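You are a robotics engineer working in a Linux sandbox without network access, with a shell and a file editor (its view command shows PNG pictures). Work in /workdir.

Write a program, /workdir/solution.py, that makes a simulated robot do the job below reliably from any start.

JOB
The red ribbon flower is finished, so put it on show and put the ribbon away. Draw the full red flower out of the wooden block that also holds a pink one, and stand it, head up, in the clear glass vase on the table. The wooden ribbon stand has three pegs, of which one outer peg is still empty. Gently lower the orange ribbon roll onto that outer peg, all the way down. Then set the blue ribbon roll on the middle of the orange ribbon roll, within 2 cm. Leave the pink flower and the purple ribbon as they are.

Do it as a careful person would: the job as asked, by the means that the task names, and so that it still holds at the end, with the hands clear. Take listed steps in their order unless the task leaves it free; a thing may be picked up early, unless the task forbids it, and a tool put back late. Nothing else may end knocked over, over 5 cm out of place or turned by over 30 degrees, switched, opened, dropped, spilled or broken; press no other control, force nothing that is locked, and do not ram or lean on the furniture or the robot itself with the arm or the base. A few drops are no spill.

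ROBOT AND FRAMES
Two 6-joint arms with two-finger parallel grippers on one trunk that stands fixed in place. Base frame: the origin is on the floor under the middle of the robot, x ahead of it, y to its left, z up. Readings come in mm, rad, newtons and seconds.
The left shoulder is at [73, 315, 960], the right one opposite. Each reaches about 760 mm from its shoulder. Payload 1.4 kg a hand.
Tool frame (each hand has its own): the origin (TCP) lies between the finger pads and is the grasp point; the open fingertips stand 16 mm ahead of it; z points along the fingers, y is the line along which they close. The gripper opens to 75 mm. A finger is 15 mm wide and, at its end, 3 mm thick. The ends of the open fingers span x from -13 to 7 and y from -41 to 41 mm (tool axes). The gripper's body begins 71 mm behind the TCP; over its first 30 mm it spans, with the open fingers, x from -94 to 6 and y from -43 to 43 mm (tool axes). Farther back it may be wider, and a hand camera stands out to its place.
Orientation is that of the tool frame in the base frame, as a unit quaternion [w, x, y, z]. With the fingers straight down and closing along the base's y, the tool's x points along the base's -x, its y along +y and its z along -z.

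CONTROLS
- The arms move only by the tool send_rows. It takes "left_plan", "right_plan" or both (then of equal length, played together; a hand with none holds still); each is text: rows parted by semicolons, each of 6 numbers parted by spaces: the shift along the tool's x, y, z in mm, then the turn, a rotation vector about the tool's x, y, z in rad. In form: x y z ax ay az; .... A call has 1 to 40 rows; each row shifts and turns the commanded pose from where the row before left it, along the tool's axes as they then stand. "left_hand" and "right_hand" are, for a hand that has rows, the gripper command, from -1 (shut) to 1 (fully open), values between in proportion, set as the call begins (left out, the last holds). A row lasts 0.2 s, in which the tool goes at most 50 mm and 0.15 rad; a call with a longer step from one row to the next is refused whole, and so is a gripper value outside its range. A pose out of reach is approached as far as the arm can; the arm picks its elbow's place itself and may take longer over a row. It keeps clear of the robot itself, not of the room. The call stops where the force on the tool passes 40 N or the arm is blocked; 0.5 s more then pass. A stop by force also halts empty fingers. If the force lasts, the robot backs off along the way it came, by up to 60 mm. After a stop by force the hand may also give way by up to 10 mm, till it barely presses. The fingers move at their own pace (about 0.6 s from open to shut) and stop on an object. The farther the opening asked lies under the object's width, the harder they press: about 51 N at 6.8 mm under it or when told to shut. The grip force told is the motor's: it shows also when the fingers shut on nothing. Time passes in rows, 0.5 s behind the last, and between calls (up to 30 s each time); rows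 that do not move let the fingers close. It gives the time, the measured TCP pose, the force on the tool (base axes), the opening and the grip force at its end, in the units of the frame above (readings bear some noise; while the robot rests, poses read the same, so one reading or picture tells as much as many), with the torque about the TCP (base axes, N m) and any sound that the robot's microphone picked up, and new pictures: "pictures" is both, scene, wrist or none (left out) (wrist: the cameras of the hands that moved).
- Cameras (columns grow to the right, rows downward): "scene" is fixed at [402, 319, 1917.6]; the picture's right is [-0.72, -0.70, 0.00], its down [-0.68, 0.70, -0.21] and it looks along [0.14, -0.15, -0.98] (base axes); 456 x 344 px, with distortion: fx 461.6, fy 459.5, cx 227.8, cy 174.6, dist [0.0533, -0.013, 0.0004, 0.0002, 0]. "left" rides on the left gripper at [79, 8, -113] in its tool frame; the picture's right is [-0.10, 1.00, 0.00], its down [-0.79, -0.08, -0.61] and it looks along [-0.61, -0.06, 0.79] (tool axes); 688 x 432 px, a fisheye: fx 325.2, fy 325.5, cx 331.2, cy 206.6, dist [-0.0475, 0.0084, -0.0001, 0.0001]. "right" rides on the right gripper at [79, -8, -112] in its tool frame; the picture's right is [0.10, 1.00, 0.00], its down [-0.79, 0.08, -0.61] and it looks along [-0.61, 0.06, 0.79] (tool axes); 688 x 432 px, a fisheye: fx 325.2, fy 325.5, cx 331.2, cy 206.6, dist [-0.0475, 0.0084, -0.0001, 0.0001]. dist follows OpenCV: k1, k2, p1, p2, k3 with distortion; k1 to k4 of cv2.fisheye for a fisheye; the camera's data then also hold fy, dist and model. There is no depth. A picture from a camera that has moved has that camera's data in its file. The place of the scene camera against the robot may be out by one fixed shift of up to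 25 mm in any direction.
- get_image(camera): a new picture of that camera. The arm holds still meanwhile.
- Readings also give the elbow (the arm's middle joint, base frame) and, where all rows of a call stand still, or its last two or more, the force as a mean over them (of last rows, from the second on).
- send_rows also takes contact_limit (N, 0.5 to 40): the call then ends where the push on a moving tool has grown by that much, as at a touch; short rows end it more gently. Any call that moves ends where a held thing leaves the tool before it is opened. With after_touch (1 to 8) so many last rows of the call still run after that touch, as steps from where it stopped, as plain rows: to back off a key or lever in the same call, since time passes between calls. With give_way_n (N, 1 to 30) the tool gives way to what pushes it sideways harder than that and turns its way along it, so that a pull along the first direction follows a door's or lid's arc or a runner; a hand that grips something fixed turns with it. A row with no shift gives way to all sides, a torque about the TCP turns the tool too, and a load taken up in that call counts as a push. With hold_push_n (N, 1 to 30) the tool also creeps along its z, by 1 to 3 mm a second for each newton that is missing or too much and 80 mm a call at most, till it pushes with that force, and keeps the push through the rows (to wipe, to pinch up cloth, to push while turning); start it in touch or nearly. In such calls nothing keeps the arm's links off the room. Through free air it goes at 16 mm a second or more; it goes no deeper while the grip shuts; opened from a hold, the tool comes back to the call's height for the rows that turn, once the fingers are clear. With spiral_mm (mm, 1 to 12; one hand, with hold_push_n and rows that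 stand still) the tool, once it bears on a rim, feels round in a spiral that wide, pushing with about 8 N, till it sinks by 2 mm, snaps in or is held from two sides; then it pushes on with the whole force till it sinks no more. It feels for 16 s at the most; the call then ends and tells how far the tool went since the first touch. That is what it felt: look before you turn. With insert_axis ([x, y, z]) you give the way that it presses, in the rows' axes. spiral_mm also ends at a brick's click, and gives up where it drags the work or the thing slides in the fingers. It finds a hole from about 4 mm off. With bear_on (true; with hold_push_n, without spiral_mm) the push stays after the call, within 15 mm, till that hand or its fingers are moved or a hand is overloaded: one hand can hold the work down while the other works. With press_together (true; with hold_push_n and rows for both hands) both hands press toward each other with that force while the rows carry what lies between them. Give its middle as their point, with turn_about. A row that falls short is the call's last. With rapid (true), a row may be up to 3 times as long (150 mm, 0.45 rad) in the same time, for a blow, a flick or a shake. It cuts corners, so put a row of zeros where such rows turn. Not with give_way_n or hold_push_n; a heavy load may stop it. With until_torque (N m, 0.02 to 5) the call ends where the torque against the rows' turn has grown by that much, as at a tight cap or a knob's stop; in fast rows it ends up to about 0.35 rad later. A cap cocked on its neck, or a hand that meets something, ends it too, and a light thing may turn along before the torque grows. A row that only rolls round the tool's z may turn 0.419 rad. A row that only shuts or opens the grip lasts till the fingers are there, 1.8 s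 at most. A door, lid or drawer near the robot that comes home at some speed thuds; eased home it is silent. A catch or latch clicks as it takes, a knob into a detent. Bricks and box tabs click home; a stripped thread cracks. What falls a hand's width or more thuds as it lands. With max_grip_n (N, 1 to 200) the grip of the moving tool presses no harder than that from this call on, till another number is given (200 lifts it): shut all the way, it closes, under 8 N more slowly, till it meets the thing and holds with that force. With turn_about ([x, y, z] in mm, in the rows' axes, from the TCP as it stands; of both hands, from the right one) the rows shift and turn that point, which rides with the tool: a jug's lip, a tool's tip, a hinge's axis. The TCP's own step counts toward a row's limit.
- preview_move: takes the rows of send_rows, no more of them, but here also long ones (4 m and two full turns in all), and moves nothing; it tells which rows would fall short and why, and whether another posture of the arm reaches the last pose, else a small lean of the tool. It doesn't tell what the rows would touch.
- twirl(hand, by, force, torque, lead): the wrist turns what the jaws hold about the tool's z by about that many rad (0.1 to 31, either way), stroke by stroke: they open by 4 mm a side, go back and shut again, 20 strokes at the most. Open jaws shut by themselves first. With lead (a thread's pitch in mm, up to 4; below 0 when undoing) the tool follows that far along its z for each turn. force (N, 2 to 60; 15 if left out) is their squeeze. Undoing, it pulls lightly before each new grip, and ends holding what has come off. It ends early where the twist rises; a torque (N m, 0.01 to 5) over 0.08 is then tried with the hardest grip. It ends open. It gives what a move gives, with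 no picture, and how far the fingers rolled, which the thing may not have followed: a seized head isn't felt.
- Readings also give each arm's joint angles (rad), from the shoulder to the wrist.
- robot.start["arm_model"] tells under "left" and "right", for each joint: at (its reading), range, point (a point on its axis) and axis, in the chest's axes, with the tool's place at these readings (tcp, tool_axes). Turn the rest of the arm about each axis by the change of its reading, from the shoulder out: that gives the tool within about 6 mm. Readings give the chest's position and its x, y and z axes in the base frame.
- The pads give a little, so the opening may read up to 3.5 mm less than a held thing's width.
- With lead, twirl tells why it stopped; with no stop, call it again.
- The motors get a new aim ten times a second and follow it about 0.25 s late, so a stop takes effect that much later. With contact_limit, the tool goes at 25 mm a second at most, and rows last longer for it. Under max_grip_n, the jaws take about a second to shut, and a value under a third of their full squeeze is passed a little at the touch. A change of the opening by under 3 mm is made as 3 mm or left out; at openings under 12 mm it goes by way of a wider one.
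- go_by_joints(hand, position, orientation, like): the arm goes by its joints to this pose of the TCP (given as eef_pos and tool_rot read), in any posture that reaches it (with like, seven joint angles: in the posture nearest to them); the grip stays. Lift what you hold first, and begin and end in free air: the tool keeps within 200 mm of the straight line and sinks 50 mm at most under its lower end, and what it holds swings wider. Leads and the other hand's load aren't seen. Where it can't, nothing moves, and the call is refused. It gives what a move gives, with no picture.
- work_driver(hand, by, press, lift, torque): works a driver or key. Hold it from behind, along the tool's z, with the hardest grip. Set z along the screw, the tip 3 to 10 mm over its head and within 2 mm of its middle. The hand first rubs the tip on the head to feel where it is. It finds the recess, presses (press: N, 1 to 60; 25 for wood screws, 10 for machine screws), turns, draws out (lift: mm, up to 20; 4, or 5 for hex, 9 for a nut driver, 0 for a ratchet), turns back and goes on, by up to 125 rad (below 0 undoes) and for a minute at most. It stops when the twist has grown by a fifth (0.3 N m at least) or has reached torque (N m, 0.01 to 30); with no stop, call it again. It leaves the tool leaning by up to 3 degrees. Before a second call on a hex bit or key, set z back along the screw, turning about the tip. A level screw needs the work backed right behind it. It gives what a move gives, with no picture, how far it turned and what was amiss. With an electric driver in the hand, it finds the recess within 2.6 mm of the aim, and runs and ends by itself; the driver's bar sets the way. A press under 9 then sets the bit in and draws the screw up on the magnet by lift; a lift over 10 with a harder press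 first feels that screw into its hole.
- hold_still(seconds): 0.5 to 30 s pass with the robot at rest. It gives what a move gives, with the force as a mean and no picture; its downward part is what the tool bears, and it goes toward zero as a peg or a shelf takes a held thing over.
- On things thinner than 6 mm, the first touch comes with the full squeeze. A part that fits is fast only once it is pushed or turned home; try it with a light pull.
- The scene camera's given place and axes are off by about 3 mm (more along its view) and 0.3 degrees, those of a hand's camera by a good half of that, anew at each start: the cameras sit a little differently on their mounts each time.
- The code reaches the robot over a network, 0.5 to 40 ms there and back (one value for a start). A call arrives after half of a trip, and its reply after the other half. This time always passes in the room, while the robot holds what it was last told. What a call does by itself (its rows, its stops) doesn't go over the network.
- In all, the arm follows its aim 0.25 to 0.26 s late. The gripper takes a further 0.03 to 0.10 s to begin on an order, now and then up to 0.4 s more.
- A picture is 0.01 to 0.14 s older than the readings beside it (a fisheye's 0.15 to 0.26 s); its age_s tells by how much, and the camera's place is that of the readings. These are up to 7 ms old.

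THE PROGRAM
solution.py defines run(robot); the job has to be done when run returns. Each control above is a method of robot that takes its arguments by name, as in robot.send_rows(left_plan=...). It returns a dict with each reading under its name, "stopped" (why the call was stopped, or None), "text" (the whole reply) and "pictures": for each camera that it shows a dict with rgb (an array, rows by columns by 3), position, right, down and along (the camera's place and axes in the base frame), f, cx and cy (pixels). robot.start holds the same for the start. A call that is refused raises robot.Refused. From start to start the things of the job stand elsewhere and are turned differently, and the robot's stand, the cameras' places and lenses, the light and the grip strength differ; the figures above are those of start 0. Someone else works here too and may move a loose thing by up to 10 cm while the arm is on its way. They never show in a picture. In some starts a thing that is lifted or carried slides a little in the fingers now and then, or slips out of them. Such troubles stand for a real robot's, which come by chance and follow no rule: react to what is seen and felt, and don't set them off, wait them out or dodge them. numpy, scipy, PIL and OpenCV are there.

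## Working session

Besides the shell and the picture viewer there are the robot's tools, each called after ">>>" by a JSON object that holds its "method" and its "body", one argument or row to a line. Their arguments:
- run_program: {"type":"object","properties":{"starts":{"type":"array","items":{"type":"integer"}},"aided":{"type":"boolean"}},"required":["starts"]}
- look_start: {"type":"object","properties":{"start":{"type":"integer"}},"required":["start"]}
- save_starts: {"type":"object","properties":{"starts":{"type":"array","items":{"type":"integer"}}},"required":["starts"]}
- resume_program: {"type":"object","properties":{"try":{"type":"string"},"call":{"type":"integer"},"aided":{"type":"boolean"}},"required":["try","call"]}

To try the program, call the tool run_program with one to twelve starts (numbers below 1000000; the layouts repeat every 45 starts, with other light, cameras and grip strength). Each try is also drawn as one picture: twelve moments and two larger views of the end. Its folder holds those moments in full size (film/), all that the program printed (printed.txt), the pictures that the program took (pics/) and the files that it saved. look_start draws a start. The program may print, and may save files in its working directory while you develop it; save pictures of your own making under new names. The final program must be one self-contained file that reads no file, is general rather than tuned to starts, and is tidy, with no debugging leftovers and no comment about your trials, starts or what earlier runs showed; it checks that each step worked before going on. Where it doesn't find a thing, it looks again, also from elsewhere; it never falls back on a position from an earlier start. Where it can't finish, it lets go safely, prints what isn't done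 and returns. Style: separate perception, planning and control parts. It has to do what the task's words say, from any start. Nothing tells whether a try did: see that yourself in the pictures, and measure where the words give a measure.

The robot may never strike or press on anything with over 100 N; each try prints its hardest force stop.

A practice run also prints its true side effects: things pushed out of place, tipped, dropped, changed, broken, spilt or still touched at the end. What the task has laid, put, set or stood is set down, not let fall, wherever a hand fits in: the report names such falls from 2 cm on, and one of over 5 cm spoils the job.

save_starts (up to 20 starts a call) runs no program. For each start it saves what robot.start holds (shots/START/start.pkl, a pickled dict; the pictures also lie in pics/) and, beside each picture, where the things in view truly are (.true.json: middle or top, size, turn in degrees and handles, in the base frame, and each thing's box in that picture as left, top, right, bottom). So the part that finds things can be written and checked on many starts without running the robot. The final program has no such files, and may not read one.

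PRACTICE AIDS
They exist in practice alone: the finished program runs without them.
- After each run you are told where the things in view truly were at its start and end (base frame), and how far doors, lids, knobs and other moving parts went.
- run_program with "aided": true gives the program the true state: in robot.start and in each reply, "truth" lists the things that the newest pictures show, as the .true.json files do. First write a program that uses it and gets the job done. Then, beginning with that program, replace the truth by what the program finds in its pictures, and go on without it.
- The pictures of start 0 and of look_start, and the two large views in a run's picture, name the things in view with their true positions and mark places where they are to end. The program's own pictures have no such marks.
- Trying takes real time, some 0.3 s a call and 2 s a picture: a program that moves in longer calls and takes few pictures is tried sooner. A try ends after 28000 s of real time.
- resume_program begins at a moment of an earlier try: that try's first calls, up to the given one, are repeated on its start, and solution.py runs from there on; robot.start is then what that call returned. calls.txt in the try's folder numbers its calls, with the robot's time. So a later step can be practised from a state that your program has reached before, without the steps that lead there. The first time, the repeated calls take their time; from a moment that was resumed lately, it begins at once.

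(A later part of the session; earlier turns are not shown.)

```bash
cd /workdir; cat src/12_search.py src/14_outline.py
```

```text
# ----------------------------------------------------------------------------
# Perception: finding things on level planes
# ----------------------------------------------------------------------------

WORKSPACE = (np.array([560.0, 40.0]), np.array([340.0, 620.0]))
CELL = 2.0


class Plane:
    """A level patch at some height, onto which a view's images are laid."""

    def __init__(self, view, height, near=None, span=None):
        middle, half = WORKSPACE if near is None else (near[:2], (span, span))
        x, y = (np.arange(m - h, m + h, CELL) for m, h in zip(middle, half))
        self.points = np.stack([*np.meshgrid(x, y, indexing="ij"), np.full((len(x), len(y)), TABLE_Z + height)], -1)
        self.pixels = view.project(self.points)
        self.seen = view.inside(self.pixels).astype(np.float32)

    def lay(self, image):
        return read_pixels(image, self.pixels) * self.seen

    def within(self, point, distance):
        return np.hypot(*(self.points[..., :2] - point[:2]).transpose(2, 0, 1)) < distance

    def best(self, score):
        """The point of the highest score, on the table, and that score."""
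        cell = np.unravel_index(np.argmax(score), score.shape)
        return at_height(self.points[cell], TABLE_Z), float(score[cell])


def stencil_grid(reach):
    steps = np.arange(-int(reach / CELL) - 1, int(reach / CELL) + 2) * CELL
    return np.meshgrid(steps, steps, indexing="ij")


def mean_under(image, stencil):
    return cv2.filter2D(image, -1, (stencil / stencil.sum()).astype(np.float32), borderType=cv2.BORDER_CONSTANT)


def ring_mean(image, inner, outer):
    radius = np.hypot(*stencil_grid(outer))
    return mean_under(image, (radius >= inner) & (radius <= outer))


def find_roll(view, name, height=ROLL_HEIGHT, near=None, span=None):
    """Where a ring of this colour lies round a white core, or None."""
    plane = Plane(view, height, near, span)
    colour, white = plane.lay(view.colour(name)), plane.lay(view.colour("white"))
    ring = np.minimum(ring_mean(colour, 21, 28), 0.6) / 0.6
    core = ring_mean(white, 8, 17) * (1 - ring_mean(colour, 0, 17))
    grey = plane.lay(view.grey)
    hole = ramp(1 - ring_mean(grey, 0, 4) / np.maximum(ring_mean(grey, 9, 16), 0.1), 0.03, 0.3)
    at, score = plane.best(ring * core ** 2 * hole * (1 - ring_mean(colour, 40, 48)))
    return at if score > 0.25 else None


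def find_head(view, name, near=None, span=None):
    """The place on the table under a flower's head of this colour, or None."""
    plane = Plane(view, FOOT_HEIGHT + STEM_LENGTH + HEAD_HEIGHT / 2, near, span)
    colour = plane.lay(view.colour(name))
    at, score = plane.best(ring_mean(colour, 8, 38) - 0.5 * ring_mean(colour, 50, 62))
    return at if score > 0.3 else None


def find_board(view, image, half, height, near, span):
    """The pose of the rectangle, with its middle within span of near, that the image fills best, or None."""
    plane = Plane(view, height, near, span + half[0] + 30)
    filled = plane.lay(image)
    layers = np.dstack([filled, plane.seen - filled, plane.within(near, span)]).astype(np.float32)
    middle = (np.array(filled.shape[::-1]) - 1) / 2
    inner, outer = (tuple(np.int32(size[::-1] / CELL) * 2 + 1) for size in (half, half + 18))
    found = []
    for degrees in range(0, 180, 3):
        spin = cv2.getRotationMatrix2D(tuple(middle), degrees, 1)
        spun = cv2.warpAffine(layers, spin, filled.shape[::-1], flags=cv2.INTER_LINEAR | cv2.WARP_INVERSE_MAP)
        under, round_it = (cv2.boxFilter(spun, -1, size, normalize=False) for size in (inner, outer))
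        border = (round_it - under)[..., 0] / (np.prod(outer) - np.prod(inner))
        score = (under[..., 0] - 0.3 * under[..., 1]) / np.prod(inner) - 0.5 * border - (spun[..., 2] < 0.5)
        _, best, _, cell = cv2.minMaxLoc(score)
        found.append((best, degrees, spin @ [*cell, 1]))
    score, degrees, cell = max(found, key=lambda each: each[0])
    if score < 0.25:
        return None
    return Pose(at_height(plane.points[0, 0, :2] + cell[::-1] * CELL, TABLE_Z), turn(UP * np.radians(degrees)))


def find_vase(view, near=None, span=None):
    """Where the thin dark ring of the vase's rim shows, or None."""
    plane = Plane(view, VASE_HEIGHT, near, span)
    cell_pixels = np.median(np.linalg.norm(np.diff(plane.pixels, axis=0), axis=-1)[plane.seen[1:] > 0])
    grey = plane.lay(cv2.GaussianBlur(view.grey, (0, 0), max(0.5 * cell_pixels, 0.3)))
    plain = plane.lay(view.colour("white"))

    def shifted(image, offset):
        move = np.float32([[1, 0, -offset[1] / CELL], [0, 1, -offset[0] / CELL]])
        return cv2.warpAffine(image, move, image.shape[::-1])

    score, ways = 0, heading(np.linspace(0, 2 * np.pi, 32, endpoint=False))
    for way in ways:
        beside = np.minimum(shifted(grey, way * (VASE_RADIUS - 5)), shifted(grey, way * (VASE_RADIUS + 5)))
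        darker = 1 - shifted(grey, way * VASE_RADIUS) / np.maximum(beside, 0.1)
        score = score + ramp(darker, 0, 0.15) * shifted(plain, way * (VASE_RADIUS - 6))
    at, score = plane.best(score / len(ways))
    return at if score > 0.45 else None


def find_stand(view, purple):
    """The stand under the purple roll; its x axis points from the free outer peg to that roll."""
    roll = view.project(purple + UP * (STAND_HEIGHT + ROLL_HEIGHT / 2))
    rim = view.project(purple + UP * (STAND_HEIGHT + ROLL_HEIGHT / 2) + view.axes[:, 0] * 32)
    wood = cv2.circle(view.colour("wood").copy(), np.int32(roll), int(np.linalg.norm(rim - roll)), 1, -1)
    stand = find_board(view, wood, STAND_HALF, STAND_HEIGHT / 2, purple, PEG_PITCH + 20)
    if stand is not None and stand.axes[:, 0] @ (purple - stand.at) < 0:
        stand = Pose(stand.at, turn(UP * np.pi) @ stand.axes)
    return stand


def survey(view):
    """All things of the job as the scene camera shows them; those not seen are left out."""
    found = {name: find_roll(view, name) for name in ("orange", "blue")}
    found["vase"], found["pink"] = find_vase(view), find_head(view, "pink")
    found["purple"] = find_roll(view, "purple", STAND_HEIGHT + ROLL_HEIGHT)
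    if found["purple"] is not None:
        found["stand"] = find_stand(view, found["purple"])
    if found["pink"] is not None:
        heads = cv2.dilate(np.maximum(view.colour("pink"), view.colour("red")), np.ones((3, 3)))
        wood = np.maximum(view.colour("wood"), 0.3 * heads)
        found["block"] = block = find_board(view, wood, BLOCK_HALF, BLOCK_HEIGHT / 2, found["pink"], BLOCK_HALF[0])
        if block is not None:
            found["red"] = find_head(view, "red", 2 * block.at - found["pink"], 130)
    return {name: place for name, place in found.items() if place is not None}


# ----------------------------------------------------------------------------
# Perception: fitting outlines in the hand's pictures
# ----------------------------------------------------------------------------

# Points of an edge in a thing's own frame, with the edge's direction and the way from its dark
# side to its light side; the mix of R, G and B that shows it, the dark side's colour, and how far
# in mm the real edge may stray from this ideal one.
Edge = namedtuple("Edge", "points along outward mix colour stray")
Fit = namedtuple("Fit", "at axes support")


def straight_edge(start, end, outward, count, *looks):
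    points = start + np.linspace(0.05, 0.95, count)[:, None] * (end - start)
    return Edge(points, np.tile(unit(end - start), (count, 1)), np.tile(outward, (count, 1)), *looks)


def round_edge(middle, radius, angles, outward, *looks):
    ways = heading(angles)
    return Edge(middle + ways * np.reshape(radius, (-1, 1)), np.cross(UP, ways), ways * outward, *looks)


def cylinder_edges(eye, foot, radius, height, counts, *looks):
    """The outline of an upright cylinder as seen from the eye: both sides, the top and the bottom."""
    towards = np.arctan2(*(eye - foot)[1::-1])
    graze = np.arccos(min(radius / max(level_distance(eye, foot), 1e-6), 1))
    edges = [straight_edge(foot + way * radius, foot + way * radius + UP * height, way, counts[0], *looks)
             for way in heading(towards + np.array([-graze, graze]))]
    spread = (np.arange(counts[1]) + 0.5) / counts[1] * 1.8 - 0.9
    for z, far_side in ((height, eye[2] > foot[2] + height), (0, eye[2] < foot[2])):
        angles = towards + (np.pi + spread * (np.pi - graze) if far_side else spread * graze)
        arc = round_edge(foot + UP * z, radius, angles, 1, *looks)
        edges.append(arc._replace(outward=arc.outward + UP * (1 if z else -1)))
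    return edges


def box_edges(eye, half, height, *looks):
    """The four rounded edges that outline a box which is seen from above."""
    edges = []
    for axis in (0, 1):
        for side in (-1, 1):
            way, along = np.eye(3)[axis] * side, np.eye(3)[1 - axis] * half[1 - axis]
            facing = eye @ way > half[axis]
            middle = way * (half[axis] - BEVEL) + UP * (BEVEL if facing else height - BEVEL)
            outward = unit(np.cross(along, middle - eye))
            outward *= np.sign(outward @ (way + UP * (-1 if facing else 1)))
            middle = middle + BEVEL * outward
            edges.append(straight_edge(middle - along, middle + along, outward, int(half[1 - axis] / 2), *looks))
    return edges


def stand_outline(eye, rolls_on_peg=0):
    wood_on_grey, dark_on_light = (-0.9, 0, 1), (-0.3, 0, 1)
    edges = box_edges(eye, STAND_HALF, STAND_HEIGHT, wood_on_grey, "wood", 0.15)
    for place, rolls in ((-1, rolls_on_peg), (0, 0), (1, 1)):
        foot = np.array([place * PEG_PITCH, 0, STAND_HEIGHT + rolls * ROLL_HEIGHT])
        *sides, top, bottom = cylinder_edges(eye, foot, PEG_RADIUS, PEG_TOP - foot[2], (22, 3),
                                             dark_on_light, "wood", 0.1)
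        edges += sides + [top._replace(mix=wood_on_grey)] + ([] if rolls else [bottom])
    return edges


def roll_outline(eye, name):
    """The roll's frame lies in the middle of its underside."""
    roll = ROLLS[name]
    edges = []
    for edge in cylinder_edges(eye, np.zeros(3), roll.radius, roll.height, (12, 30), roll.mix, name, 0.15):
        ways = unit(edge.points * [1, 1, 0])
        angles = np.degrees(np.arctan2(ways[:, 1], ways[:, 0]))
        bulge = np.interp(angles, (0, roll.end_arc), (0.7, roll.end_gap), left=0, right=0)
        edges.append(edge._replace(points=edge.points + ways * bulge[:, None], stray=edge.stray + 0.4 * bulge))
    top = UP * roll.height
    if (eye - top)[2] > 0.06 * np.linalg.norm(eye - top):
        angles = np.linspace(0, 2 * np.pi, 48, endpoint=False)
        radius = sum(size * np.cos(k * angles + phase) for k, (size, phase) in enumerate(roll.core))
        core = round_edge(top, radius, angles, -1, roll.mix, None, 0.15)
        edges.append(core._replace(along=unit(np.roll(core.points, -1, 0) - np.roll(core.points, 1, 0))))
        edges.append(round_edge(top, HOLE_RADIUS, angles[::2], 1, (0.3, 0.4, 0.3), None, 0.15))
    return edges


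def trace_edge(view, pose, edge, reach):
    """For each point of the edge: where it is found in the picture, the normal there, and whether it is."""
    points = pose.at + edge.points @ pose.axes.T
    pixels = view.project(points)
    along = unit(view.project(points + 0.2 * edge.along @ pose.axes.T) - pixels + 1e-9)
    normal = along[:, ::-1] * [1, -1]
    outward = view.project(points + 0.2 * edge.outward @ pose.axes.T) - pixels
    normal *= np.sign((normal * outward).sum(1))[:, None]
    steps = np.arange(-reach - 2, reach + 2.01, 0.25 if reach < 4 else 0.5)
    line = pixels[:, None] + steps[:, None] * normal[:, None]
    values = sum(read_pixels(view.mixed(edge.mix), line + k * along[:, None]) for k in (-1, 0, 1)) / 3
    gap = int(round(1 / (steps[1] - steps[0])))
    rise = slope = values[:, 3 * gap:-gap] - values[:, gap:-3 * gap]
    offsets = steps[2 * gap:-2 * gap]
    if edge.colour:
        colour = read_pixels(view.colour(edge.colour), line)
        rise = rise * colour[:, :-4 * gap] * (1 - 0.5 * colour[:, 4 * gap:])
    best = np.argmax(rise * np.exp(-0.5 * (offsets / reach) ** 2), 1)
    close = np.abs(offsets - offsets[best][:, None]) < 2
    weights = np.maximum(slope - 0.6 * np.where(close, slope, 0).max(1)[:, None], 0) * close
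    shift = weights @ offsets / np.maximum(weights.sum(1), 1e-9)
    visible = view.inside(pixels, 4)
    found = visible & (rise[np.arange(len(best)), best] > 0.02) & (np.abs(shift) < reach - 0.3)
    return pixels + normal * shift[:, None], normal, found, visible


def fit_outline(view, guess, outline, reaches, slack):
    """Move a thing from its guessed pose till its outline lies on the picture's edges.

    slack tells how far the guess may be out: in mm, in lean and in its turn about the upright.
    """
    pose, state = Pose(guess.at, guess.axes), np.zeros(6)
    doubt = np.array([slack[0]] * 3 + [slack[1], slack[1], slack[2]])

    def moved(by):
        return Pose(guess.at + by[:3], turn(by[3:]) @ guess.axes)

    for reach in reaches:
        edges = outline((view.origin - pose.at) @ pose.axes)
        traces = [trace_edge(view, pose, edge, reach) for edge in edges]
        targets, normals, found, visible = (np.concatenate(part) for part in zip(*traces))
        points = np.concatenate([edge.points for edge in edges])
        stray = np.concatenate([np.zeros(len(edge.points)) + edge.stray for edge in edges])
        stray = np.hypot(0.2, stray * view.focal[0] / np.linalg.norm(pose.at - view.origin))

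        def misses(by):
            at, axes = moved(by)
            return ((view.project(at + points @ axes.T) - targets) * normals).sum(1)

        for width in (reach / 2, reach / 4, reach / 8, reach / 8):
            miss = misses(state)
            slopes = np.stack([misses(state + step) - miss for step in np.diag(doubt) * 1e-3], 1) * 1e3
            weights = found / (stray ** 2 + (miss / np.maximum(width / stray, 1)) ** 2) / 4
            normal_matrix = slopes.T @ (slopes * weights[:, None]) + np.eye(6)
            state = state - doubt * np.linalg.solve(normal_matrix, slopes.T @ (weights * miss) + state / doubt)
        pose = moved(state)
    agree = found & (np.abs(misses(state)) < np.minimum(2 * stray, 2))
    return Fit(*pose, agree.sum() / max(visible.sum(), 60))


def fit_roll(view, name, guess, turns, slack):
    """The roll's pose; which way its loose end points is tried at these turns from the guess."""
    def outline(eye):
        return roll_outline(eye, name)

    fits = [fit_outline(view, Pose(guess.at, guess.axes @ turn(UP * by)), outline, (12, 7, 4, 3), (*slack, 0.1))
            for by in turns]
    return fit_outline(view, max(fits, key=lambda fit: fit.support), outline, (3, 2.5), (*slack, 0.1))
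```

```bash
cd /workdir; cat src/20_plan.py src/22_tasks.py; cat dev/t_plan.py dev/truth.py
```

```text
# ----------------------------------------------------------------------------
# Planning: the arms' reach, the room round them, and paths
# ----------------------------------------------------------------------------

SHOULDERS = {"left": np.array([60.0, 300.0, 960.0]), "right": np.array([60.0, -300.0, 960.0])}
SHOULDER_AHEAD, UPPER_ARM, FOREARM, FOREARM_BEND, WRIST_LINK = 20.0, 264.0, 252.2, 0.240, 74.0
WRIST_IN_TOOL = np.array([-44.0, 0.0, -166.4])
JOINT_LOW = np.array([-1.9, -0.9, -1.53, -1.53, -1.53, -2.05])
JOINT_HIGH = np.array([1.9, 2.05, 1.2, 1.53, 1.53, 2.05])
FULL_OPENING = 75.0

# Balls that fill the gripper: x, y, z in the tool's frame and the radius.  A finger's y counts from its pad.
FINGER_BALLS = np.array([[-1, 2, 6, 10], [-12, 4, -20, 19], [-14, 8, -50, 21], [-55, 8, -50, 21]], float)
HAND_BALLS = np.array([[-44, 0, -88, 52], [-44, 0, -135, 36], [-44, 0, -166, 42], [45, 0, -128, 14], [86, 0, -122, 23]],
                      float)
NO_LOAD = np.zeros((0, 4))

# An upright prism: a rectangle with its corners rounded by radius, between two heights over the table.
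Prism = namedtuple("Prism", "pose half radius low high")


def tool_axes(azimuth, tilt):
    """The tool with its fingers closing level, leaning by tilt from straight down towards the azimuth."""
    ahead = heading(azimuth)
    z, y = np.sin(tilt) * ahead - np.cos(tilt) * UP, np.cross(UP, ahead)
    return np.column_stack([np.cross(y, z), y, z])


def bearing(side, point):
    return np.arctan2(*(point - SHOULDERS[side])[1::-1])


def peg_foot(stand, place=-1):
    return stand.at + stand.axes @ [place * PEG_PITCH, 0, STAND_HEIGHT]


def obstacles(things, without=()):
    """The prisms that the things take up."""
    def post(at, radius, low, high):
        return Prism(Pose(at, np.eye(3)), np.zeros(2), radius, low, high)

    prisms, head = [], FOOT_HEIGHT + STEM_LENGTH
    for name, place in things.items():
        if name in without:
            continue
        if name == "stand":
            prisms.append(Prism(place, STAND_HALF, 0, 0, STAND_HEIGHT))
            prisms += [post(peg_foot(place, k), PEG_RADIUS, 0, PEG_TOP) for k in (0, 1)]
            prisms += [] if "peg" in without else [post(peg_foot(place), PEG_RADIUS, 0, PEG_TOP)]
        elif name == "block":
            prisms.append(Prism(place, BLOCK_HALF, 0, 0, BLOCK_HEIGHT))
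        elif name == "vase":
            prisms.append(post(place, VASE_RADIUS + 2, 0, VASE_HEIGHT))
        elif name in ("red", "pink"):
            prisms += [post(place, 5, 0, head), post(place, HEAD_RADIUS + 3, head, head + HEAD_HEIGHT)]
        else:
            prisms.append(post(place, 33, 0, ROLL_HEIGHT + (STAND_HEIGHT if name == "purple" else 0)))
    return prisms


def solve_arm(side, poses):
    """For each pose: the joint angles, the elbow, the wrist's pitch joint, and how far the arm could still stretch."""
    wrist = poses.at + poses.axes @ WRIST_IN_TOOL - SHOULDERS[side]
    yaw = np.arctan2(wrist[:, 1], wrist[:, 0])
    out = heading(yaw)
    x, y, z = (np.einsum("nij,nj->ni", np.stack([out, np.cross(UP, out), out * 0 + UP], 1), poses.axes[..., k])
               for k in range(3))
    pitch = np.arctan2(-z[:, 2], z[:, 0])
    ahead = np.hypot(wrist[:, 0], wrist[:, 1]) - SHOULDER_AHEAD - WRIST_LINK * np.cos(pitch)
    rise = wrist[:, 2] + WRIST_LINK * np.sin(pitch)
    span = np.hypot(ahead, rise)

    def corner(a, b, opposite):
        return np.arccos(np.clip((a * a + b * b - opposite * opposite) / (2 * a * b), -1, 1))

    shoulder = np.pi / 2 - np.arctan2(rise, ahead) - corner(UPPER_ARM, span, FOREARM)
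    elbow = np.pi / 2 + FOREARM_BEND - corner(UPPER_ARM, FOREARM, span)
    angles = np.column_stack([yaw, shoulder, elbow, pitch - shoulder - elbow, np.arcsin(np.clip(z[:, 1], -1, 1)),
                              np.arctan2(x[:, 1], y[:, 1])])

    def in_room(ahead, rise):
        return SHOULDERS[side] + out * (SHOULDER_AHEAD + ahead)[:, None] + UP * rise[:, None]

    return (angles, in_room(UPPER_ARM * np.sin(shoulder), UPPER_ARM * np.cos(shoulder)), in_room(ahead, rise),
            UPPER_ARM + FOREARM - span)


def room(side, poses, prisms, opening=FULL_OPENING, load=NO_LOAD):
    """For each pose, the least of the gaps to the things and of the leeway that the joints have left, in mm."""
    angles, elbow, wrist, stretch = solve_arm(side, poses)
    leeway = np.minimum(np.minimum(angles - JOINT_LOW, JOINT_HIGH - angles).min(1) * 200, stretch * 1.5)
    fingers = FINGER_BALLS + [0, opening / 2, 0, 0]
    balls = np.vstack([fingers, fingers * [1, -1, 1, 1], load, HAND_BALLS])
    centres = poses.at[:, None] + balls[:, :3] @ poses.axes.transpose(0, 2, 1)
    forearm = wrist[:, None] + np.linspace(0, 0.6, 4)[:, None] * (elbow - wrist)[:, None]
    centres, radii = np.hstack([centres, forearm]), np.r_[balls[:, 3], [42, 38, 38, 38]]
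    gaps = centres[..., 2] - radii - TABLE_Z
    gaps[:, :2 * len(fingers) + len(load)] += 25
    trunk = np.hypot(np.maximum(centres[..., 0] - 115, 0), np.maximum(centres[..., 2] - 960, 0)) - radii
    gaps[:, :-4] = np.minimum(gaps, trunk)[:, :-4]
    for pose, half, radius, low, high in prisms:
        aside = np.linalg.norm(np.maximum(np.abs((centres - pose.at) @ pose.axes[:, :2]) - half, 0), axis=-1) - radius
        above = np.abs(centres[..., 2] - TABLE_Z - (low + high) / 2) - (high - low) / 2
        outside = np.hypot(np.maximum(aside, 0), np.maximum(above, 0)) + np.minimum(np.maximum(aside, above), 0)
        gaps = np.minimum(gaps, outside - radii)
    return np.minimum(gaps.min(1), leeway)


def stacked(poses):
    return Pose(np.array([pose.at for pose in poses]), np.array([pose.axes for pose in poses]))


def station(point, azimuth, tilt, back=0.0, up=0.0):
    """The tool's pose that lies so far back from the point and so far above it."""
    return Pose(point - heading(azimuth) * back + UP * up, tool_axes(azimuth, tilt))


def best_azimuth(side, point, tilt, stations, prisms, opening=FULL_OPENING, load=NO_LOAD, dislike=None):
    """The merit and the azimuth from which the tool has most room at all these (back, up) stations."""
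    direct = bearing(side, point)
    azimuths = direct + np.radians(np.arange(-110, 111, 5))
    poses = stacked([station(point, azimuth, tilt, *each) for azimuth in azimuths for each in stations])
    least = room(side, poses, prisms, opening, load).reshape(len(azimuths), -1).min(1)
    merit = 30 * np.tanh(least / 30) + np.minimum(least, 0) - 2 * (azimuths - direct) ** 2
    if dislike is not None:
        merit -= dislike(azimuths)
    return merit.max(), azimuths[np.argmax(merit)]


def straight(start, goal, step):
    """Poses along the straight line, without the first."""
    by = turn_vector(start.axes.T @ goal.axes)
    count = int(max(np.linalg.norm(goal.at - start.at) / step, np.linalg.norm(by) / (0.003 * step + 0.02))) + 1
    return [Pose(start.at + (goal.at - start.at) * share, start.axes @ turn(by * share))
            for share in np.arange(1, count + 1) / count]


def sweep(side, start, goal, step):
    """Poses along the arc that the wrist describes about the shoulder, without the first."""
    ends = []
    for pose in (start, goal):
        wrist = pose.at + pose.axes @ WRIST_IN_TOOL
        yaw = bearing(side, wrist)
        ends.append((np.array([yaw, level_distance(wrist, SHOULDERS[side]), wrist[2]]), turn(-UP * yaw) @ pose.axes))
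    by = turn_vector(ends[0][1].T @ ends[1][1])

    def pose_at(share):
        yaw, out, z = ends[0][0] + (ends[1][0] - ends[0][0]) * share
        axes = turn(UP * yaw) @ ends[0][1] @ turn(by * share)
        return Pose(at_height(SHOULDERS[side] + heading(yaw) * out, z) - axes @ WRIST_IN_TOOL, axes)

    probe = [pose_at(share) for share in np.linspace(0, 1, 9)]
    count = 8 * max(max(np.linalg.norm(b.at - a.at) / step,
                        np.linalg.norm(turn_vector(a.axes.T @ b.axes)) / (0.002 * step + 0.02))
                    for a, b in zip(probe, probe[1:]))
    count = int(count) + 1
    return [pose_at(share) for share in np.arange(1, count + 1) / count]


def raised(side, pose, z):
    """The pose lifted to a height, and drawn in or pushed out as far as the arm needs for that."""
    if pose.at[2] >= z:
        return pose
    inward = -heading(bearing(side, pose.at + pose.axes @ WRIST_IN_TOOL))
    options = [Pose(at_height(pose.at, z) + inward * by, pose.axes) for by in (0, 25, -25, 50, -50, 80, 120, 160)]
    return options[np.argmax(np.minimum(room(side, stacked(options), []), 15))]


def route(side, start, goal, prisms, step, opening=FULL_OPENING, load=NO_LOAD):
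    """The lowest path from start to goal that keeps well clear of the things."""
    at_ends = room(side, stacked([start, goal]), prisms, opening, load).min()
    options = []
    for z in (0, 850, 900, 950, 1000, 1050, 1100, 1150, 1200):
        first, last = raised(side, start, z), raised(side, goal, z)

        def path(spacing):
            return ((straight(start, first, spacing) if first is not start else []) + sweep(side, first, last, spacing)
                    + (straight(last, goal, spacing) if last is not goal else []))

        poses = stacked(path(12))
        from_ends = np.minimum(*(np.linalg.norm(poses.at - end.at, axis=1) for end in (start, goal)))
        gaps = room(side, poses, prisms, opening, load)
        leeway = room(side, poses, [], opening, load)
        wanted = np.minimum(np.minimum(at_ends - 2 + 0.3 * from_ends, 35), np.maximum(leeway, min(at_ends - 2, 5)))
        options.append(((gaps - wanted).min(), gaps.min(), path(step)))
        if options[-1][0] >= 0:
            break
    _, least, best = max(options, key=lambda option: option[0])
    if least < min(at_ends, 0) - 3:
        raise Trouble("there is no free way for the arm")
    return best


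# ----------------------------------------------------------------------------
# Planning: how to take and to bring each thing
# ----------------------------------------------------------------------------

FLOWER_TILT = np.radians(88)
STEM_GRIP = 124.0
STEM_OPENING = 45.0
STEM_AHEAD = 4.0
ROLL_GRIP = 20.5
ROLL_AHEAD = 1.0
HOVER = 22.0


def flower_load():
    """Balls that fill the flower in the fingers, in the tool's frame."""
    head = STEM_LENGTH - STEM_GRIP + HEAD_HEIGHT / 2
    stem = [[down, 0, STEM_AHEAD, 12] for down in np.linspace(20, STEM_GRIP - 10, 5)]
    return np.array(stem + [[-head, 0, STEM_AHEAD, HEAD_RADIUS]])


def roll_load(tilt):
    """Balls that fill a roll in the fingers, in the tool's frame."""
    ring = heading(np.linspace(0, 2 * np.pi, 8, endpoint=False)) * 20 - UP * (ROLL_GRIP - ROLL_HEIGHT / 2)
    return np.column_stack([ring @ tool_axes(0.0, tilt), np.full(len(ring), 14)])


def plan_stem_grip(side, things):
    point = things["red"] + UP * (FOOT_HEIGHT + STEM_GRIP)
    stations = [(85, 0), (45, 0), (0, 0), (0, 70), (0, 150)]
    return best_azimuth(side, point, FLOWER_TILT, stations, obstacles(things, ["red"]), STEM_OPENING)


def plan_vase_entry(side, things):
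    point = things["vase"] + UP * (VASE_FLOOR + STEM_GRIP)
    stations = [(0, 150), (0, 75), (0, 0), (45, 0), (85, 0)]
    return best_azimuth(side, point, FLOWER_TILT, stations, obstacles(things, ["red", "vase"]), STEM_OPENING)


def plan_flower(things):
    """The arm that has most room both at the block and at the vase."""
    merits = {side: min(plan_stem_grip(side, things)[0], plan_vase_entry(side, things)[0]) for side in SHOULDERS}
    side = max(merits, key=merits.get)
    if merits[side] < -10:
        raise Trouble("neither arm reaches both the flower and the vase")
    return side


def plan_roll_grip(side, tilt, name, things, dislike=None):
    stations = [(0, 0), (0, 25), (15, 55)]
    return best_azimuth(side, things[name] + UP * ROLL_GRIP, tilt, stations, obstacles(things, [name]), dislike=dislike)


def plan_threading(side, tilt, name, things):
    """The merit and the azimuth for the peg; the other pegs should be in the camera's sight."""
    foot, row = peg_foot(things["stand"]), things["stand"].axes[:, 0]
    point = foot + UP * (ROLL_GRIP + (ROLL_HEIGHT if name == "blue" else 0))
    top = TABLE_Z + PEG_TOP + ROLL_GRIP + HOVER - point[2]
    stations = [(0, top), (0, top / 2), (0, 0), (35, 30)]
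    return best_azimuth(side, point, tilt, stations, obstacles(things, [name, "peg", "orange"]),
                        dislike=lambda azimuths: 8 * np.maximum(0.1 - heading(azimuths) @ row, 0))


def plan_roll(name, things):
    """The arm and the tilt for a roll; the less tilt, the better the camera sees its hole."""
    merits = {}
    for side in SHOULDERS:
        for degrees in range(20, 60, 2):
            tilt = np.radians(degrees)
            merit = min(plan_roll_grip(side, tilt, name, things)[0], plan_threading(side, tilt, name, things)[0])
            merits[side, tilt] = merit - 0.25 * degrees - 0.8 * max(degrees - 40, 0)
    side, tilt = max(merits, key=merits.get)
    if merits[side, tilt] < -40:
        raise Trouble(f"neither arm reaches both the {name} roll and the peg")
    return side, tilt


from util import *
from truth import layout
def things(s):
    T=layout(s);T['stand']=Pose(T['stand'],turn(UP*np.pi/2));T['block']=Pose(T['block'],np.eye(3));return T
if __name__=='__main__':
  D=np.degrees
  for s in range(45):
    T=things(s);t0=time.time();side=plan_flower(T);a=plan_stem_grip(side,T);b=plan_vase_entry(side,T)
    txt='%2d %s stem %3.0f@%4.0f vase %3.0f@%4.0f'%(s,side[0],a[0],D(a[1]),b[0],D(b[1]));T['red']=T['vase']
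    for n in('orange','blue'):
        side,t=plan_roll(n,T);a=plan_roll_grip(side,t,n,T);b=plan_threading(side,t,n,T)
        txt+=' | %s t%2.0f grip %3.0f@%4.0f peg %3.0f@%4.0f'%(side[0],D(t),a[0],D(a[1]),b[0],D(b[1]));del T[n]
    print(txt,'%.1f'%(time.time()-t0))
import json,numpy as np
def layout(s):
    T=json.load(open(f'/workdir/shots/{s}/pics/000_scene.true.json'))['things'];o={}
    for t in T:
        if t['name']=='ribbon roll' and t['centre'][2]<780: o['orange' if t['size'][0]==54 else 'blue']=np.r_[t['centre'][:2],760.]
        if 'vase' in t['name']: o['vase']=np.r_[t['centre'][:2],760.]
        if 'peg' in t['name']: p=np.r_[t['top'][:2],760.]
    o.update(stand=p+[0,85,0],purple=p+[0,170,0],red=p+[-9,445,0],pink=p+[-159,445,0],block=p+[-80,445,0]);return o
```

```bash
cd /workdir; cat dev/base.py dev/util.py; cat solution.py; cat dev/mm.py dev/crop.py
```

```text
import numpy as np, pickle, os, sys, time, cv2
from scipy.spatial.transform import Rotation as Ro
np.set_printoptions(precision=2,suppress=True,linewidth=160)
def pose(r,h):
    q=r[h+'_tool_rot']; return np.array(r[h+'_eef_pos']),Ro.from_quat([q[1],q[2],q[3],q[0]]).as_matrix()
def ori(az,t,roll=0):
    az,t=np.radians([az,t]); f=np.array([np.cos(az),np.sin(az),0]); u=np.array([0,0,1.])
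    z=np.sin(t)*f-np.cos(t)*u; y=np.cross(u,f); return Ro.from_rotvec(f*np.radians(roll)).as_matrix()@np.column_stack([np.cross(y,z),y,z])
def rows(p0,R0,p1,R1,step=40,turn=0.12):
    w=Ro.from_matrix(R0.T@R1).as_rotvec(); n=int(max(1,np.ceil(np.linalg.norm(p1-p0)/step),np.ceil(np.linalg.norm(w)/turn)))
    out=[];R=R0
    for i in range(n):
        out.append(np.r_[R.T@(p1-p0)/n,w/n]); R=R@Ro.from_rotvec(w/n).as_matrix()
    return out
class Rig:
    def __init__(s,robot):
        s.robot=robot; s.r=robot.start; s.cmd={h:pose(s.r,h) for h in('left','right')}; s.log=[s.r]
    def go(s,h,p,R=None,pics=None,step=40,still=2,**k):
        p=np.array(p,float)
        if R is None: R=s.cmd[h][1]
        rs=rows(*s.cmd[h],p,R,step)+[np.zeros(6)]*still
        kw={h+'_plan':';'.join(' '.join('%.4f'%v for v in x) for x in rs)}
        if pics: kw['pictures']=pics
        r=s.robot.send_rows(**kw,**k); s.cmd[h]=(p,R); r['cmd']=(h,p,R)
        pm,Rm=pose(r,h); print(h,p,'err',pm-p,np.degrees(Ro.from_matrix(Rm@R.T).as_rotvec()),r['stopped'],r[h+'_wrist_force'],r[h+'_gripper_width'],r['time'])
        extra=[l for l in r['text'].split('\n') if not l.startswith(('left','right','time','chest'))]
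        if extra: print('   ',extra)
        s.log.append(r); s.r=r; return r
    def save(s): pickle.dump(s.log,open('log.pkl','wb'))
CAL={'right':Ro.from_rotvec(np.radians([1.2,-0.3,-2.9])).as_matrix(),'left':np.eye(3)}
def plan(rs): return ';'.join(' '.join('%.6f'%v for v in x) for x in rs)
class Rig2:
    def __init__(s,robot):
        s.robot=robot; s.r=robot.start; s.log=[s.r]; s.f=open('log.txt','w')
    def say(s,*a): print(*a,file=s.f,flush=True)
    def tp(s,h):
        p,R=pose(s.r,h); return p,R@CAL[h]
    def send(s,h,rs,pics=None,**k):
        kw={h+'_plan':plan(rs)}
        if pics: kw['pictures']=pics
        r=s.robot.send_rows(**kw,**k); s.log.append(r); s.r=r
        extra=[l for l in r['text'].split('\n') if not l.startswith(('left','right','time','chest','truth'))]
        s.say(len(s.log)-1,h,pose(r,h)[0],r['stopped'],'F',r.get(h+'_mean force',r[h+'_wrist_force']),'w',r[h+'_gripper_width'],r[h+'_grasp_force'],'t',r['time'],extra or '')
        return r
    def go(s,h,p,R=None,pics=None,tol=None,step=40,**k):
        p=np.array(p,float)
        for i in range(1 if tol is None else 8):
            p0,R0=pose(s.r,h)
            if R is None: R=R0@CAL[h]
            if i and np.linalg.norm(p-p0)<tol: break
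            s.send(h,rows(p0,R0,p,R@CAL[h].T,step)+[np.zeros(6)]*2,pics if tol is None else None,**k)
        if tol and pics: s.look(h)
        return s.r
    def shift(s,h,d,n=1,still=2,**k):
        R=pose(s.r,h)[1]; return s.send(h,[np.r_[R.T@np.array(d,float)/n,0,0,0]]*n+[np.zeros(6)]*still,**k)
    def look(s,h):
        r=s.robot.get_image(camera=h); s.log.append(r); s.pic=r; return r
    def thing(s,name,near,r=None):
        r=r or s.log[-1]; c=[t for t in r['truth'] if name in t['name']]
        return min(c,key=lambda t:np.linalg.norm(np.array(t.get('centre',t.get('top')))[:2]-near[:2]))
    def save(s): pickle.dump(s.log,open('log.pkl','wb'))
def Rz(a): c,s=np.cos(a),np.sin(a); return np.array([[c,-s,0],[s,c,0],[0,0,1]])
def Ry(a): c,s=np.cos(a),np.sin(a); return np.array([[c,0,s],[0,1,0],[-s,0,c]])
def Rx(a): c,s=np.cos(a),np.sin(a); return np.array([[1,0,0],[0,c,-s],[0,s,c]])
T0=np.array([[0,0,1],[0,1,0],[-1,0,0.]])
# q: yaw, shoulder, elbow pitch (rel), wrist pitch, wrist yaw, roll -- all zero with the upper arm upright and the rest ahead
def fk(q,h):
    b=np.array([59.9,300 if h=='left' else -300,960.]);R=Rz(q[0]);S=b+R@[20,0,0];R=R@Ry(q[1]);E=S+R@[0,0,264];R=R@Ry(q[2]);W=E+R@[245,0,60]
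    R=R@Ry(q[3]);Y=W+R@[74,0,0];R=R@Rz(q[4])@Rx(q[5]);return Y+R@[166.4,0,-44],R@T0
def ik(p,R,h):
    b=np.array([59.9,300 if h=='left' else -300,960.]);M=R@T0.T;Y=p-M@[166.4,0,-44]-b
    q0=np.arctan2(Y[1],Y[0]);N=Rz(-q0)@M;pitch=np.arctan2(-N[2,0],N[0,0]);q4=np.arcsin(N[1,0]);q5=np.arctan2(-N[1,2],N[1,1])
    r=np.hypot(Y[0],Y[1])-20-74*np.cos(pitch);z=Y[2]+74*np.sin(pitch);d=np.hypot(r,z);L=np.hypot(245,60)
    q1=np.pi/2-np.arctan2(z,r)-np.arccos((264**2+d*d-L*L)/(2*264*d));q2=np.pi/2+np.arctan2(60,245)-np.arccos((264**2+L*L-d*d)/(2*264*L))
    return np.array([q0,q1,q2,pitch-q1-q2,q4,q5])
def qread(r,h):
    a=np.array(r[h+'_joint angles']);s=1 if h=='right' else -1
    return np.array([s*a[0],a[1],a[3]-np.pi/2,a[4],-s*(a[5]-np.pi/2),s*a[6]])
def plot(panels,out='/workdir/view/a.png',W=1300,H=190):
    ims=[];col=[(0,0,220),(0,150,0),(220,0,0),(0,160,200),(180,0,180),(150,150,0)]
    for title,series in panels:
        im=np.full((H,W,3),255,np.uint8);lo=min(np.min(s) for s in series);hi=max(np.max(s) for s in series)+1e-9
        y0=int(H-8-(0-lo)/(hi-lo)*(H-16));cv2.line(im,(0,y0),(W,y0),(200,200,200))
        for s,c in zip(series,col):
            pts=np.c_[np.linspace(5,W-5,len(s)),H-8-(np.array(s)-lo)/(hi-lo)*(H-16)].astype(np.int32)
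            cv2.polylines(im,[pts],False,c,1,cv2.LINE_AA)
        cv2.putText(im,f'{title} [{lo:.1f},{hi:.1f}]',(4,14),0,.5,(0,0,0));im[-1]=0;ims.append(im)
    cv2.imwrite(out,np.vstack(ims))
BAND=np.array([3.5,11,9,7,5,4])/1000
def jac(q,h):
    p,R=fk(q,h);J=[]
    for d in np.eye(6)*1e-5:
        p1,R1=fk(q+d,h);J.append(np.r_[p1-p,Ro.from_matrix(R1@R.T).as_rotvec()]/1e-5)
    return np.array(J).T
class Rig3(Rig2):
    def __init__(s,robot):
        super().__init__(robot); s.e={h:np.zeros(6) for h in('left','right')}
    def q(s,h): return ik(*pose(s.r,h),h)
    def send(s,h,rs,pics=None,**k):
        q0=s.q(h);p,R=fk(q0+s.e[h],h)
        for x in rs: p=p+R@x[:3];R=R@Ro.from_rotvec(x[3:]).as_matrix()
        qc=ik(p,R,h);r=super().send(h,rs,pics,**k)
        s.e[h]=np.clip(qc-s.q(h),-1.3*BAND,1.3*BAND) if not r['stopped'] else np.zeros(6)
        return r
    def nudge(s,h,p,R,gain=1,n=2,**k):
        q=s.q(h);p0,R0=pose(s.r,h);J=jac(q,h);W=np.array([1,1,1,25,25,25.])
        err=np.r_[p-p0,Ro.from_matrix(R@CAL[h].T@R0.T).as_rotvec()]
        best=None
        for m in range(64):
            use=np.array([(m>>j)&1 for j in range(6)],bool);dq=np.zeros(6)
            if m: dq[use]=np.linalg.lstsq(np.vstack([(J*W[:,None])[:,use],np.eye(use.sum())*20]),np.r_[err*W,np.zeros(use.sum())],rcond=None)[0]
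            lever=np.linalg.norm(J[:3],axis=0);jump=np.where(use,np.maximum(.8*BAND-np.sign(dq)*s.e[h],0),0)
            c=np.sum(((J@dq-err)*W)**2)+np.sum((.12*jump*lever)**2)+np.sum((use*lever*.0005)**2)
            if best is None or c<best[0]: best=c,dq*gain+np.sign(dq)*jump
        a=fk(q+s.e[h],h);b=fk(q+s.e[h]+best[1],h);rs=rows(*a,*b)
        return s.send(h,[rs[0]/n]*n+[np.zeros(6)] if len(rs)==1 else rs+[np.zeros(6)],**k)
class Arm4:
    def __init__(s,robot,h):
        s.robot=robot;s.h=h;s.r=robot.start;s.p,s.R=pose(s.r,h);s.L=[]
    def rows(s,p1,R1,n=None):
        p0,R0=s.p,s.R;w=Ro.from_matrix(R0.T@R1).as_rotvec()
        n=n or int(max(1,np.ceil(np.linalg.norm(p1-p0)/40),np.ceil(np.linalg.norm(w)/.12)));out=[]
        for i in range(1,n+1):
            d=np.round(s.R.T@(p0+(p1-p0)*i/n-s.p),1);a=np.round(Ro.from_matrix(s.R.T@R0@Ro.from_rotvec(w*i/n).as_matrix()).as_rotvec(),3)
            s.p=s.p+s.R@d;s.R=s.R@Ro.from_rotvec(a).as_matrix();out.append(np.r_[d,a])
        return out
    def note(s,tag,r,t0):
        s.r=r;s.L.append((tag,s.p.copy(),s.R.copy(),{k:v for k,v in r.items() if k not in('truth','pictures')},time.time()-t0));return r
    def go(s,p,R,n=None,still=0,tag='',**k):
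        t0=time.time();return s.note(tag,s.robot.send_rows(**{s.h+'_plan':plan(s.rows(np.array(p,float),R,n)+[np.zeros(6)]*still)},**k),t0)
    def hold(s,t,tag='hold'):
        t0=time.time();return s.note(tag,s.robot.hold_still(seconds=t),t0)
    def save(s): pickle.dump(s.L,open('log.pkl','wb'))
import sol,pickle,sys,time,glob
from sol import *
from base import pose,CAL
np.set_printoptions(precision=2,suppress=True,linewidth=170)
def hview(r,h='right',C=None):
    v=View(r['pictures'][h]);p,R=pose(r,h);D=R@(CAL[h] if C is None else C)@R.T;v.axes=D@v.axes;v.origin=p+D@(v.origin-p);return v
def draw(v,items,crop=None,zoom=1):
    im=np.clip(v.rgb[...,::-1]*255,0,255).astype(np.uint8);im=cv2.resize(im,None,fx=zoom,fy=zoom,interpolation=cv2.INTER_CUBIC)
    for fit,outline in items:
        for e in outline((v.origin-fit.at)@fit.axes):
            t,n,ok,vis=trace_edge(v,fit,e,2.5);u=v.project(fit.at+e.points@fit.axes.T)
            for a,b,o in zip(u,t,ok):
                if abs(a).max()<2000: cv2.circle(im,tuple(np.int32(((a+.5)*zoom-.5)*16)),int(8*zoom**.7),(0,255,0) if o and np.linalg.norm(a-b)<1 else (0,255,255) if o else (255,0,255),-1,shift=4)
    if crop is not None:
        c=np.int32(v.project(crop[0])*zoom);w=int(crop[1]*zoom/2);im=cv2.copyMakeBorder(im,2*w,2*w,2*w,2*w,0);im=im[c[1]+w:c[1]+3*w,c[0]+w:c[0]+3*w]
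        if im.shape[:2]!=(2*w,2*w): im=np.zeros((2*w,2*w,3),np.uint8)
    return np.ascontiguousarray(im[::-1,::-1])
def mont(ims,cols,out='/workdir/view/a.png'):
    ims=list(ims)
    while len(ims)%cols: ims.append(ims[0]*0)
    cv2.imwrite(out,np.vstack([np.hstack(ims[i:i+cols]) for i in range(0,len(ims),cols)]))
def lean(f): return np.degrees(f.axes[:2,2])
import sys; sys.path.insert(0,'/workdir/dev')
from base import *
def run(robot):
    g=Rig2(robot); T=g.r['truth']; h='right'; b=np.array([60,-300,0.]); azo=lambda p:np.degrees(np.arctan2(*(p-b)[[1,0]]))
    g.go('left',[230,480,1020],ori(45,0))
    g.go(h,[230,-480,1020],ori(-45,0),pics='scene')
    T=g.r['truth']
    for size in (54,57):
        o=np.array([t['centre'] for t in T if t['name']=='ribbon roll' and t['size'][0]==size][0])
        g.go(h,o+[0,0,170],ori(azo(o),10))
        for t,daz,back,up in((-15,0,40,40),(0,0,30,50),(10,40,20,50),(10,-40,20,50),(30,0,20,50)):
            R=ori(azo(o)+daz,t); f=ori(azo(o)+daz,90)[:,2]
            g.go(h,o+[0,0,up]+f*back*(1 if t<5 else -1),R,'wrist')
        g.go(h,o+[0,0,170],ori(azo(o),10))
    g.save()
import cv2,numpy as np,sys,glob,os
# usage: mm.py out cols scale files...
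out,cols,sc=sys.argv[1],int(sys.argv[2]),float(sys.argv[3])
ims=[]
for f in sys.argv[4:]:
    im=cv2.imread(f)
    if im.shape[1]==688: im=im[::-1,::-1].copy()
    if im.shape[:2]!=(432,688):
        k=min(432/im.shape[0],688/im.shape[1]); im=cv2.resize(im,None,fx=k,fy=k,interpolation=cv2.INTER_CUBIC)
        c=np.zeros((432,688,3),np.uint8); c[:im.shape[0],:im.shape[1]]=im[:432,:688]; im=c
    im=cv2.resize(im,None,fx=sc,fy=sc,interpolation=cv2.INTER_CUBIC if sc>1 else cv2.INTER_AREA)
    cv2.putText(im,os.path.basename(f)[:-4],(2,14),0,0.5,(0,255,255),1); ims.append(im)
while len(ims)%cols: ims.append(ims[0]*0)
cv2.imwrite(out,np.vstack([np.hstack(ims[i:i+cols]) for i in range(0,len(ims),cols)]))
import cv2,numpy as np,sys
# crop.py out cols size zoom  file:cx:cy ...   (coords in the 180-rotated picture)
out,cols,w,z=sys.argv[1],int(sys.argv[2]),int(sys.argv[3]),float(sys.argv[4])
ims=[]
for a in sys.argv[5:]:
    f,x,y=a.split(':');x=int(x);y=int(y)
    im=cv2.imread(f)
    if im.shape[1]==688: im=im[::-1,::-1]
    im=cv2.copyMakeBorder(np.ascontiguousarray(im),w,w,w,w,0)
    c=im[y+w//2:y+w//2+w,x+w//2:x+w//2+w]
    ims.append(cv2.resize(c,None,fx=z,fy=z,interpolation=cv2.INTER_CUBIC))
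while len(ims)%cols: ims.append(ims[0]*0)
cv2.imwrite(out,np.vstack([np.hstack(ims[i:i+cols]) for i in range(0,len(ims),cols)]))
```

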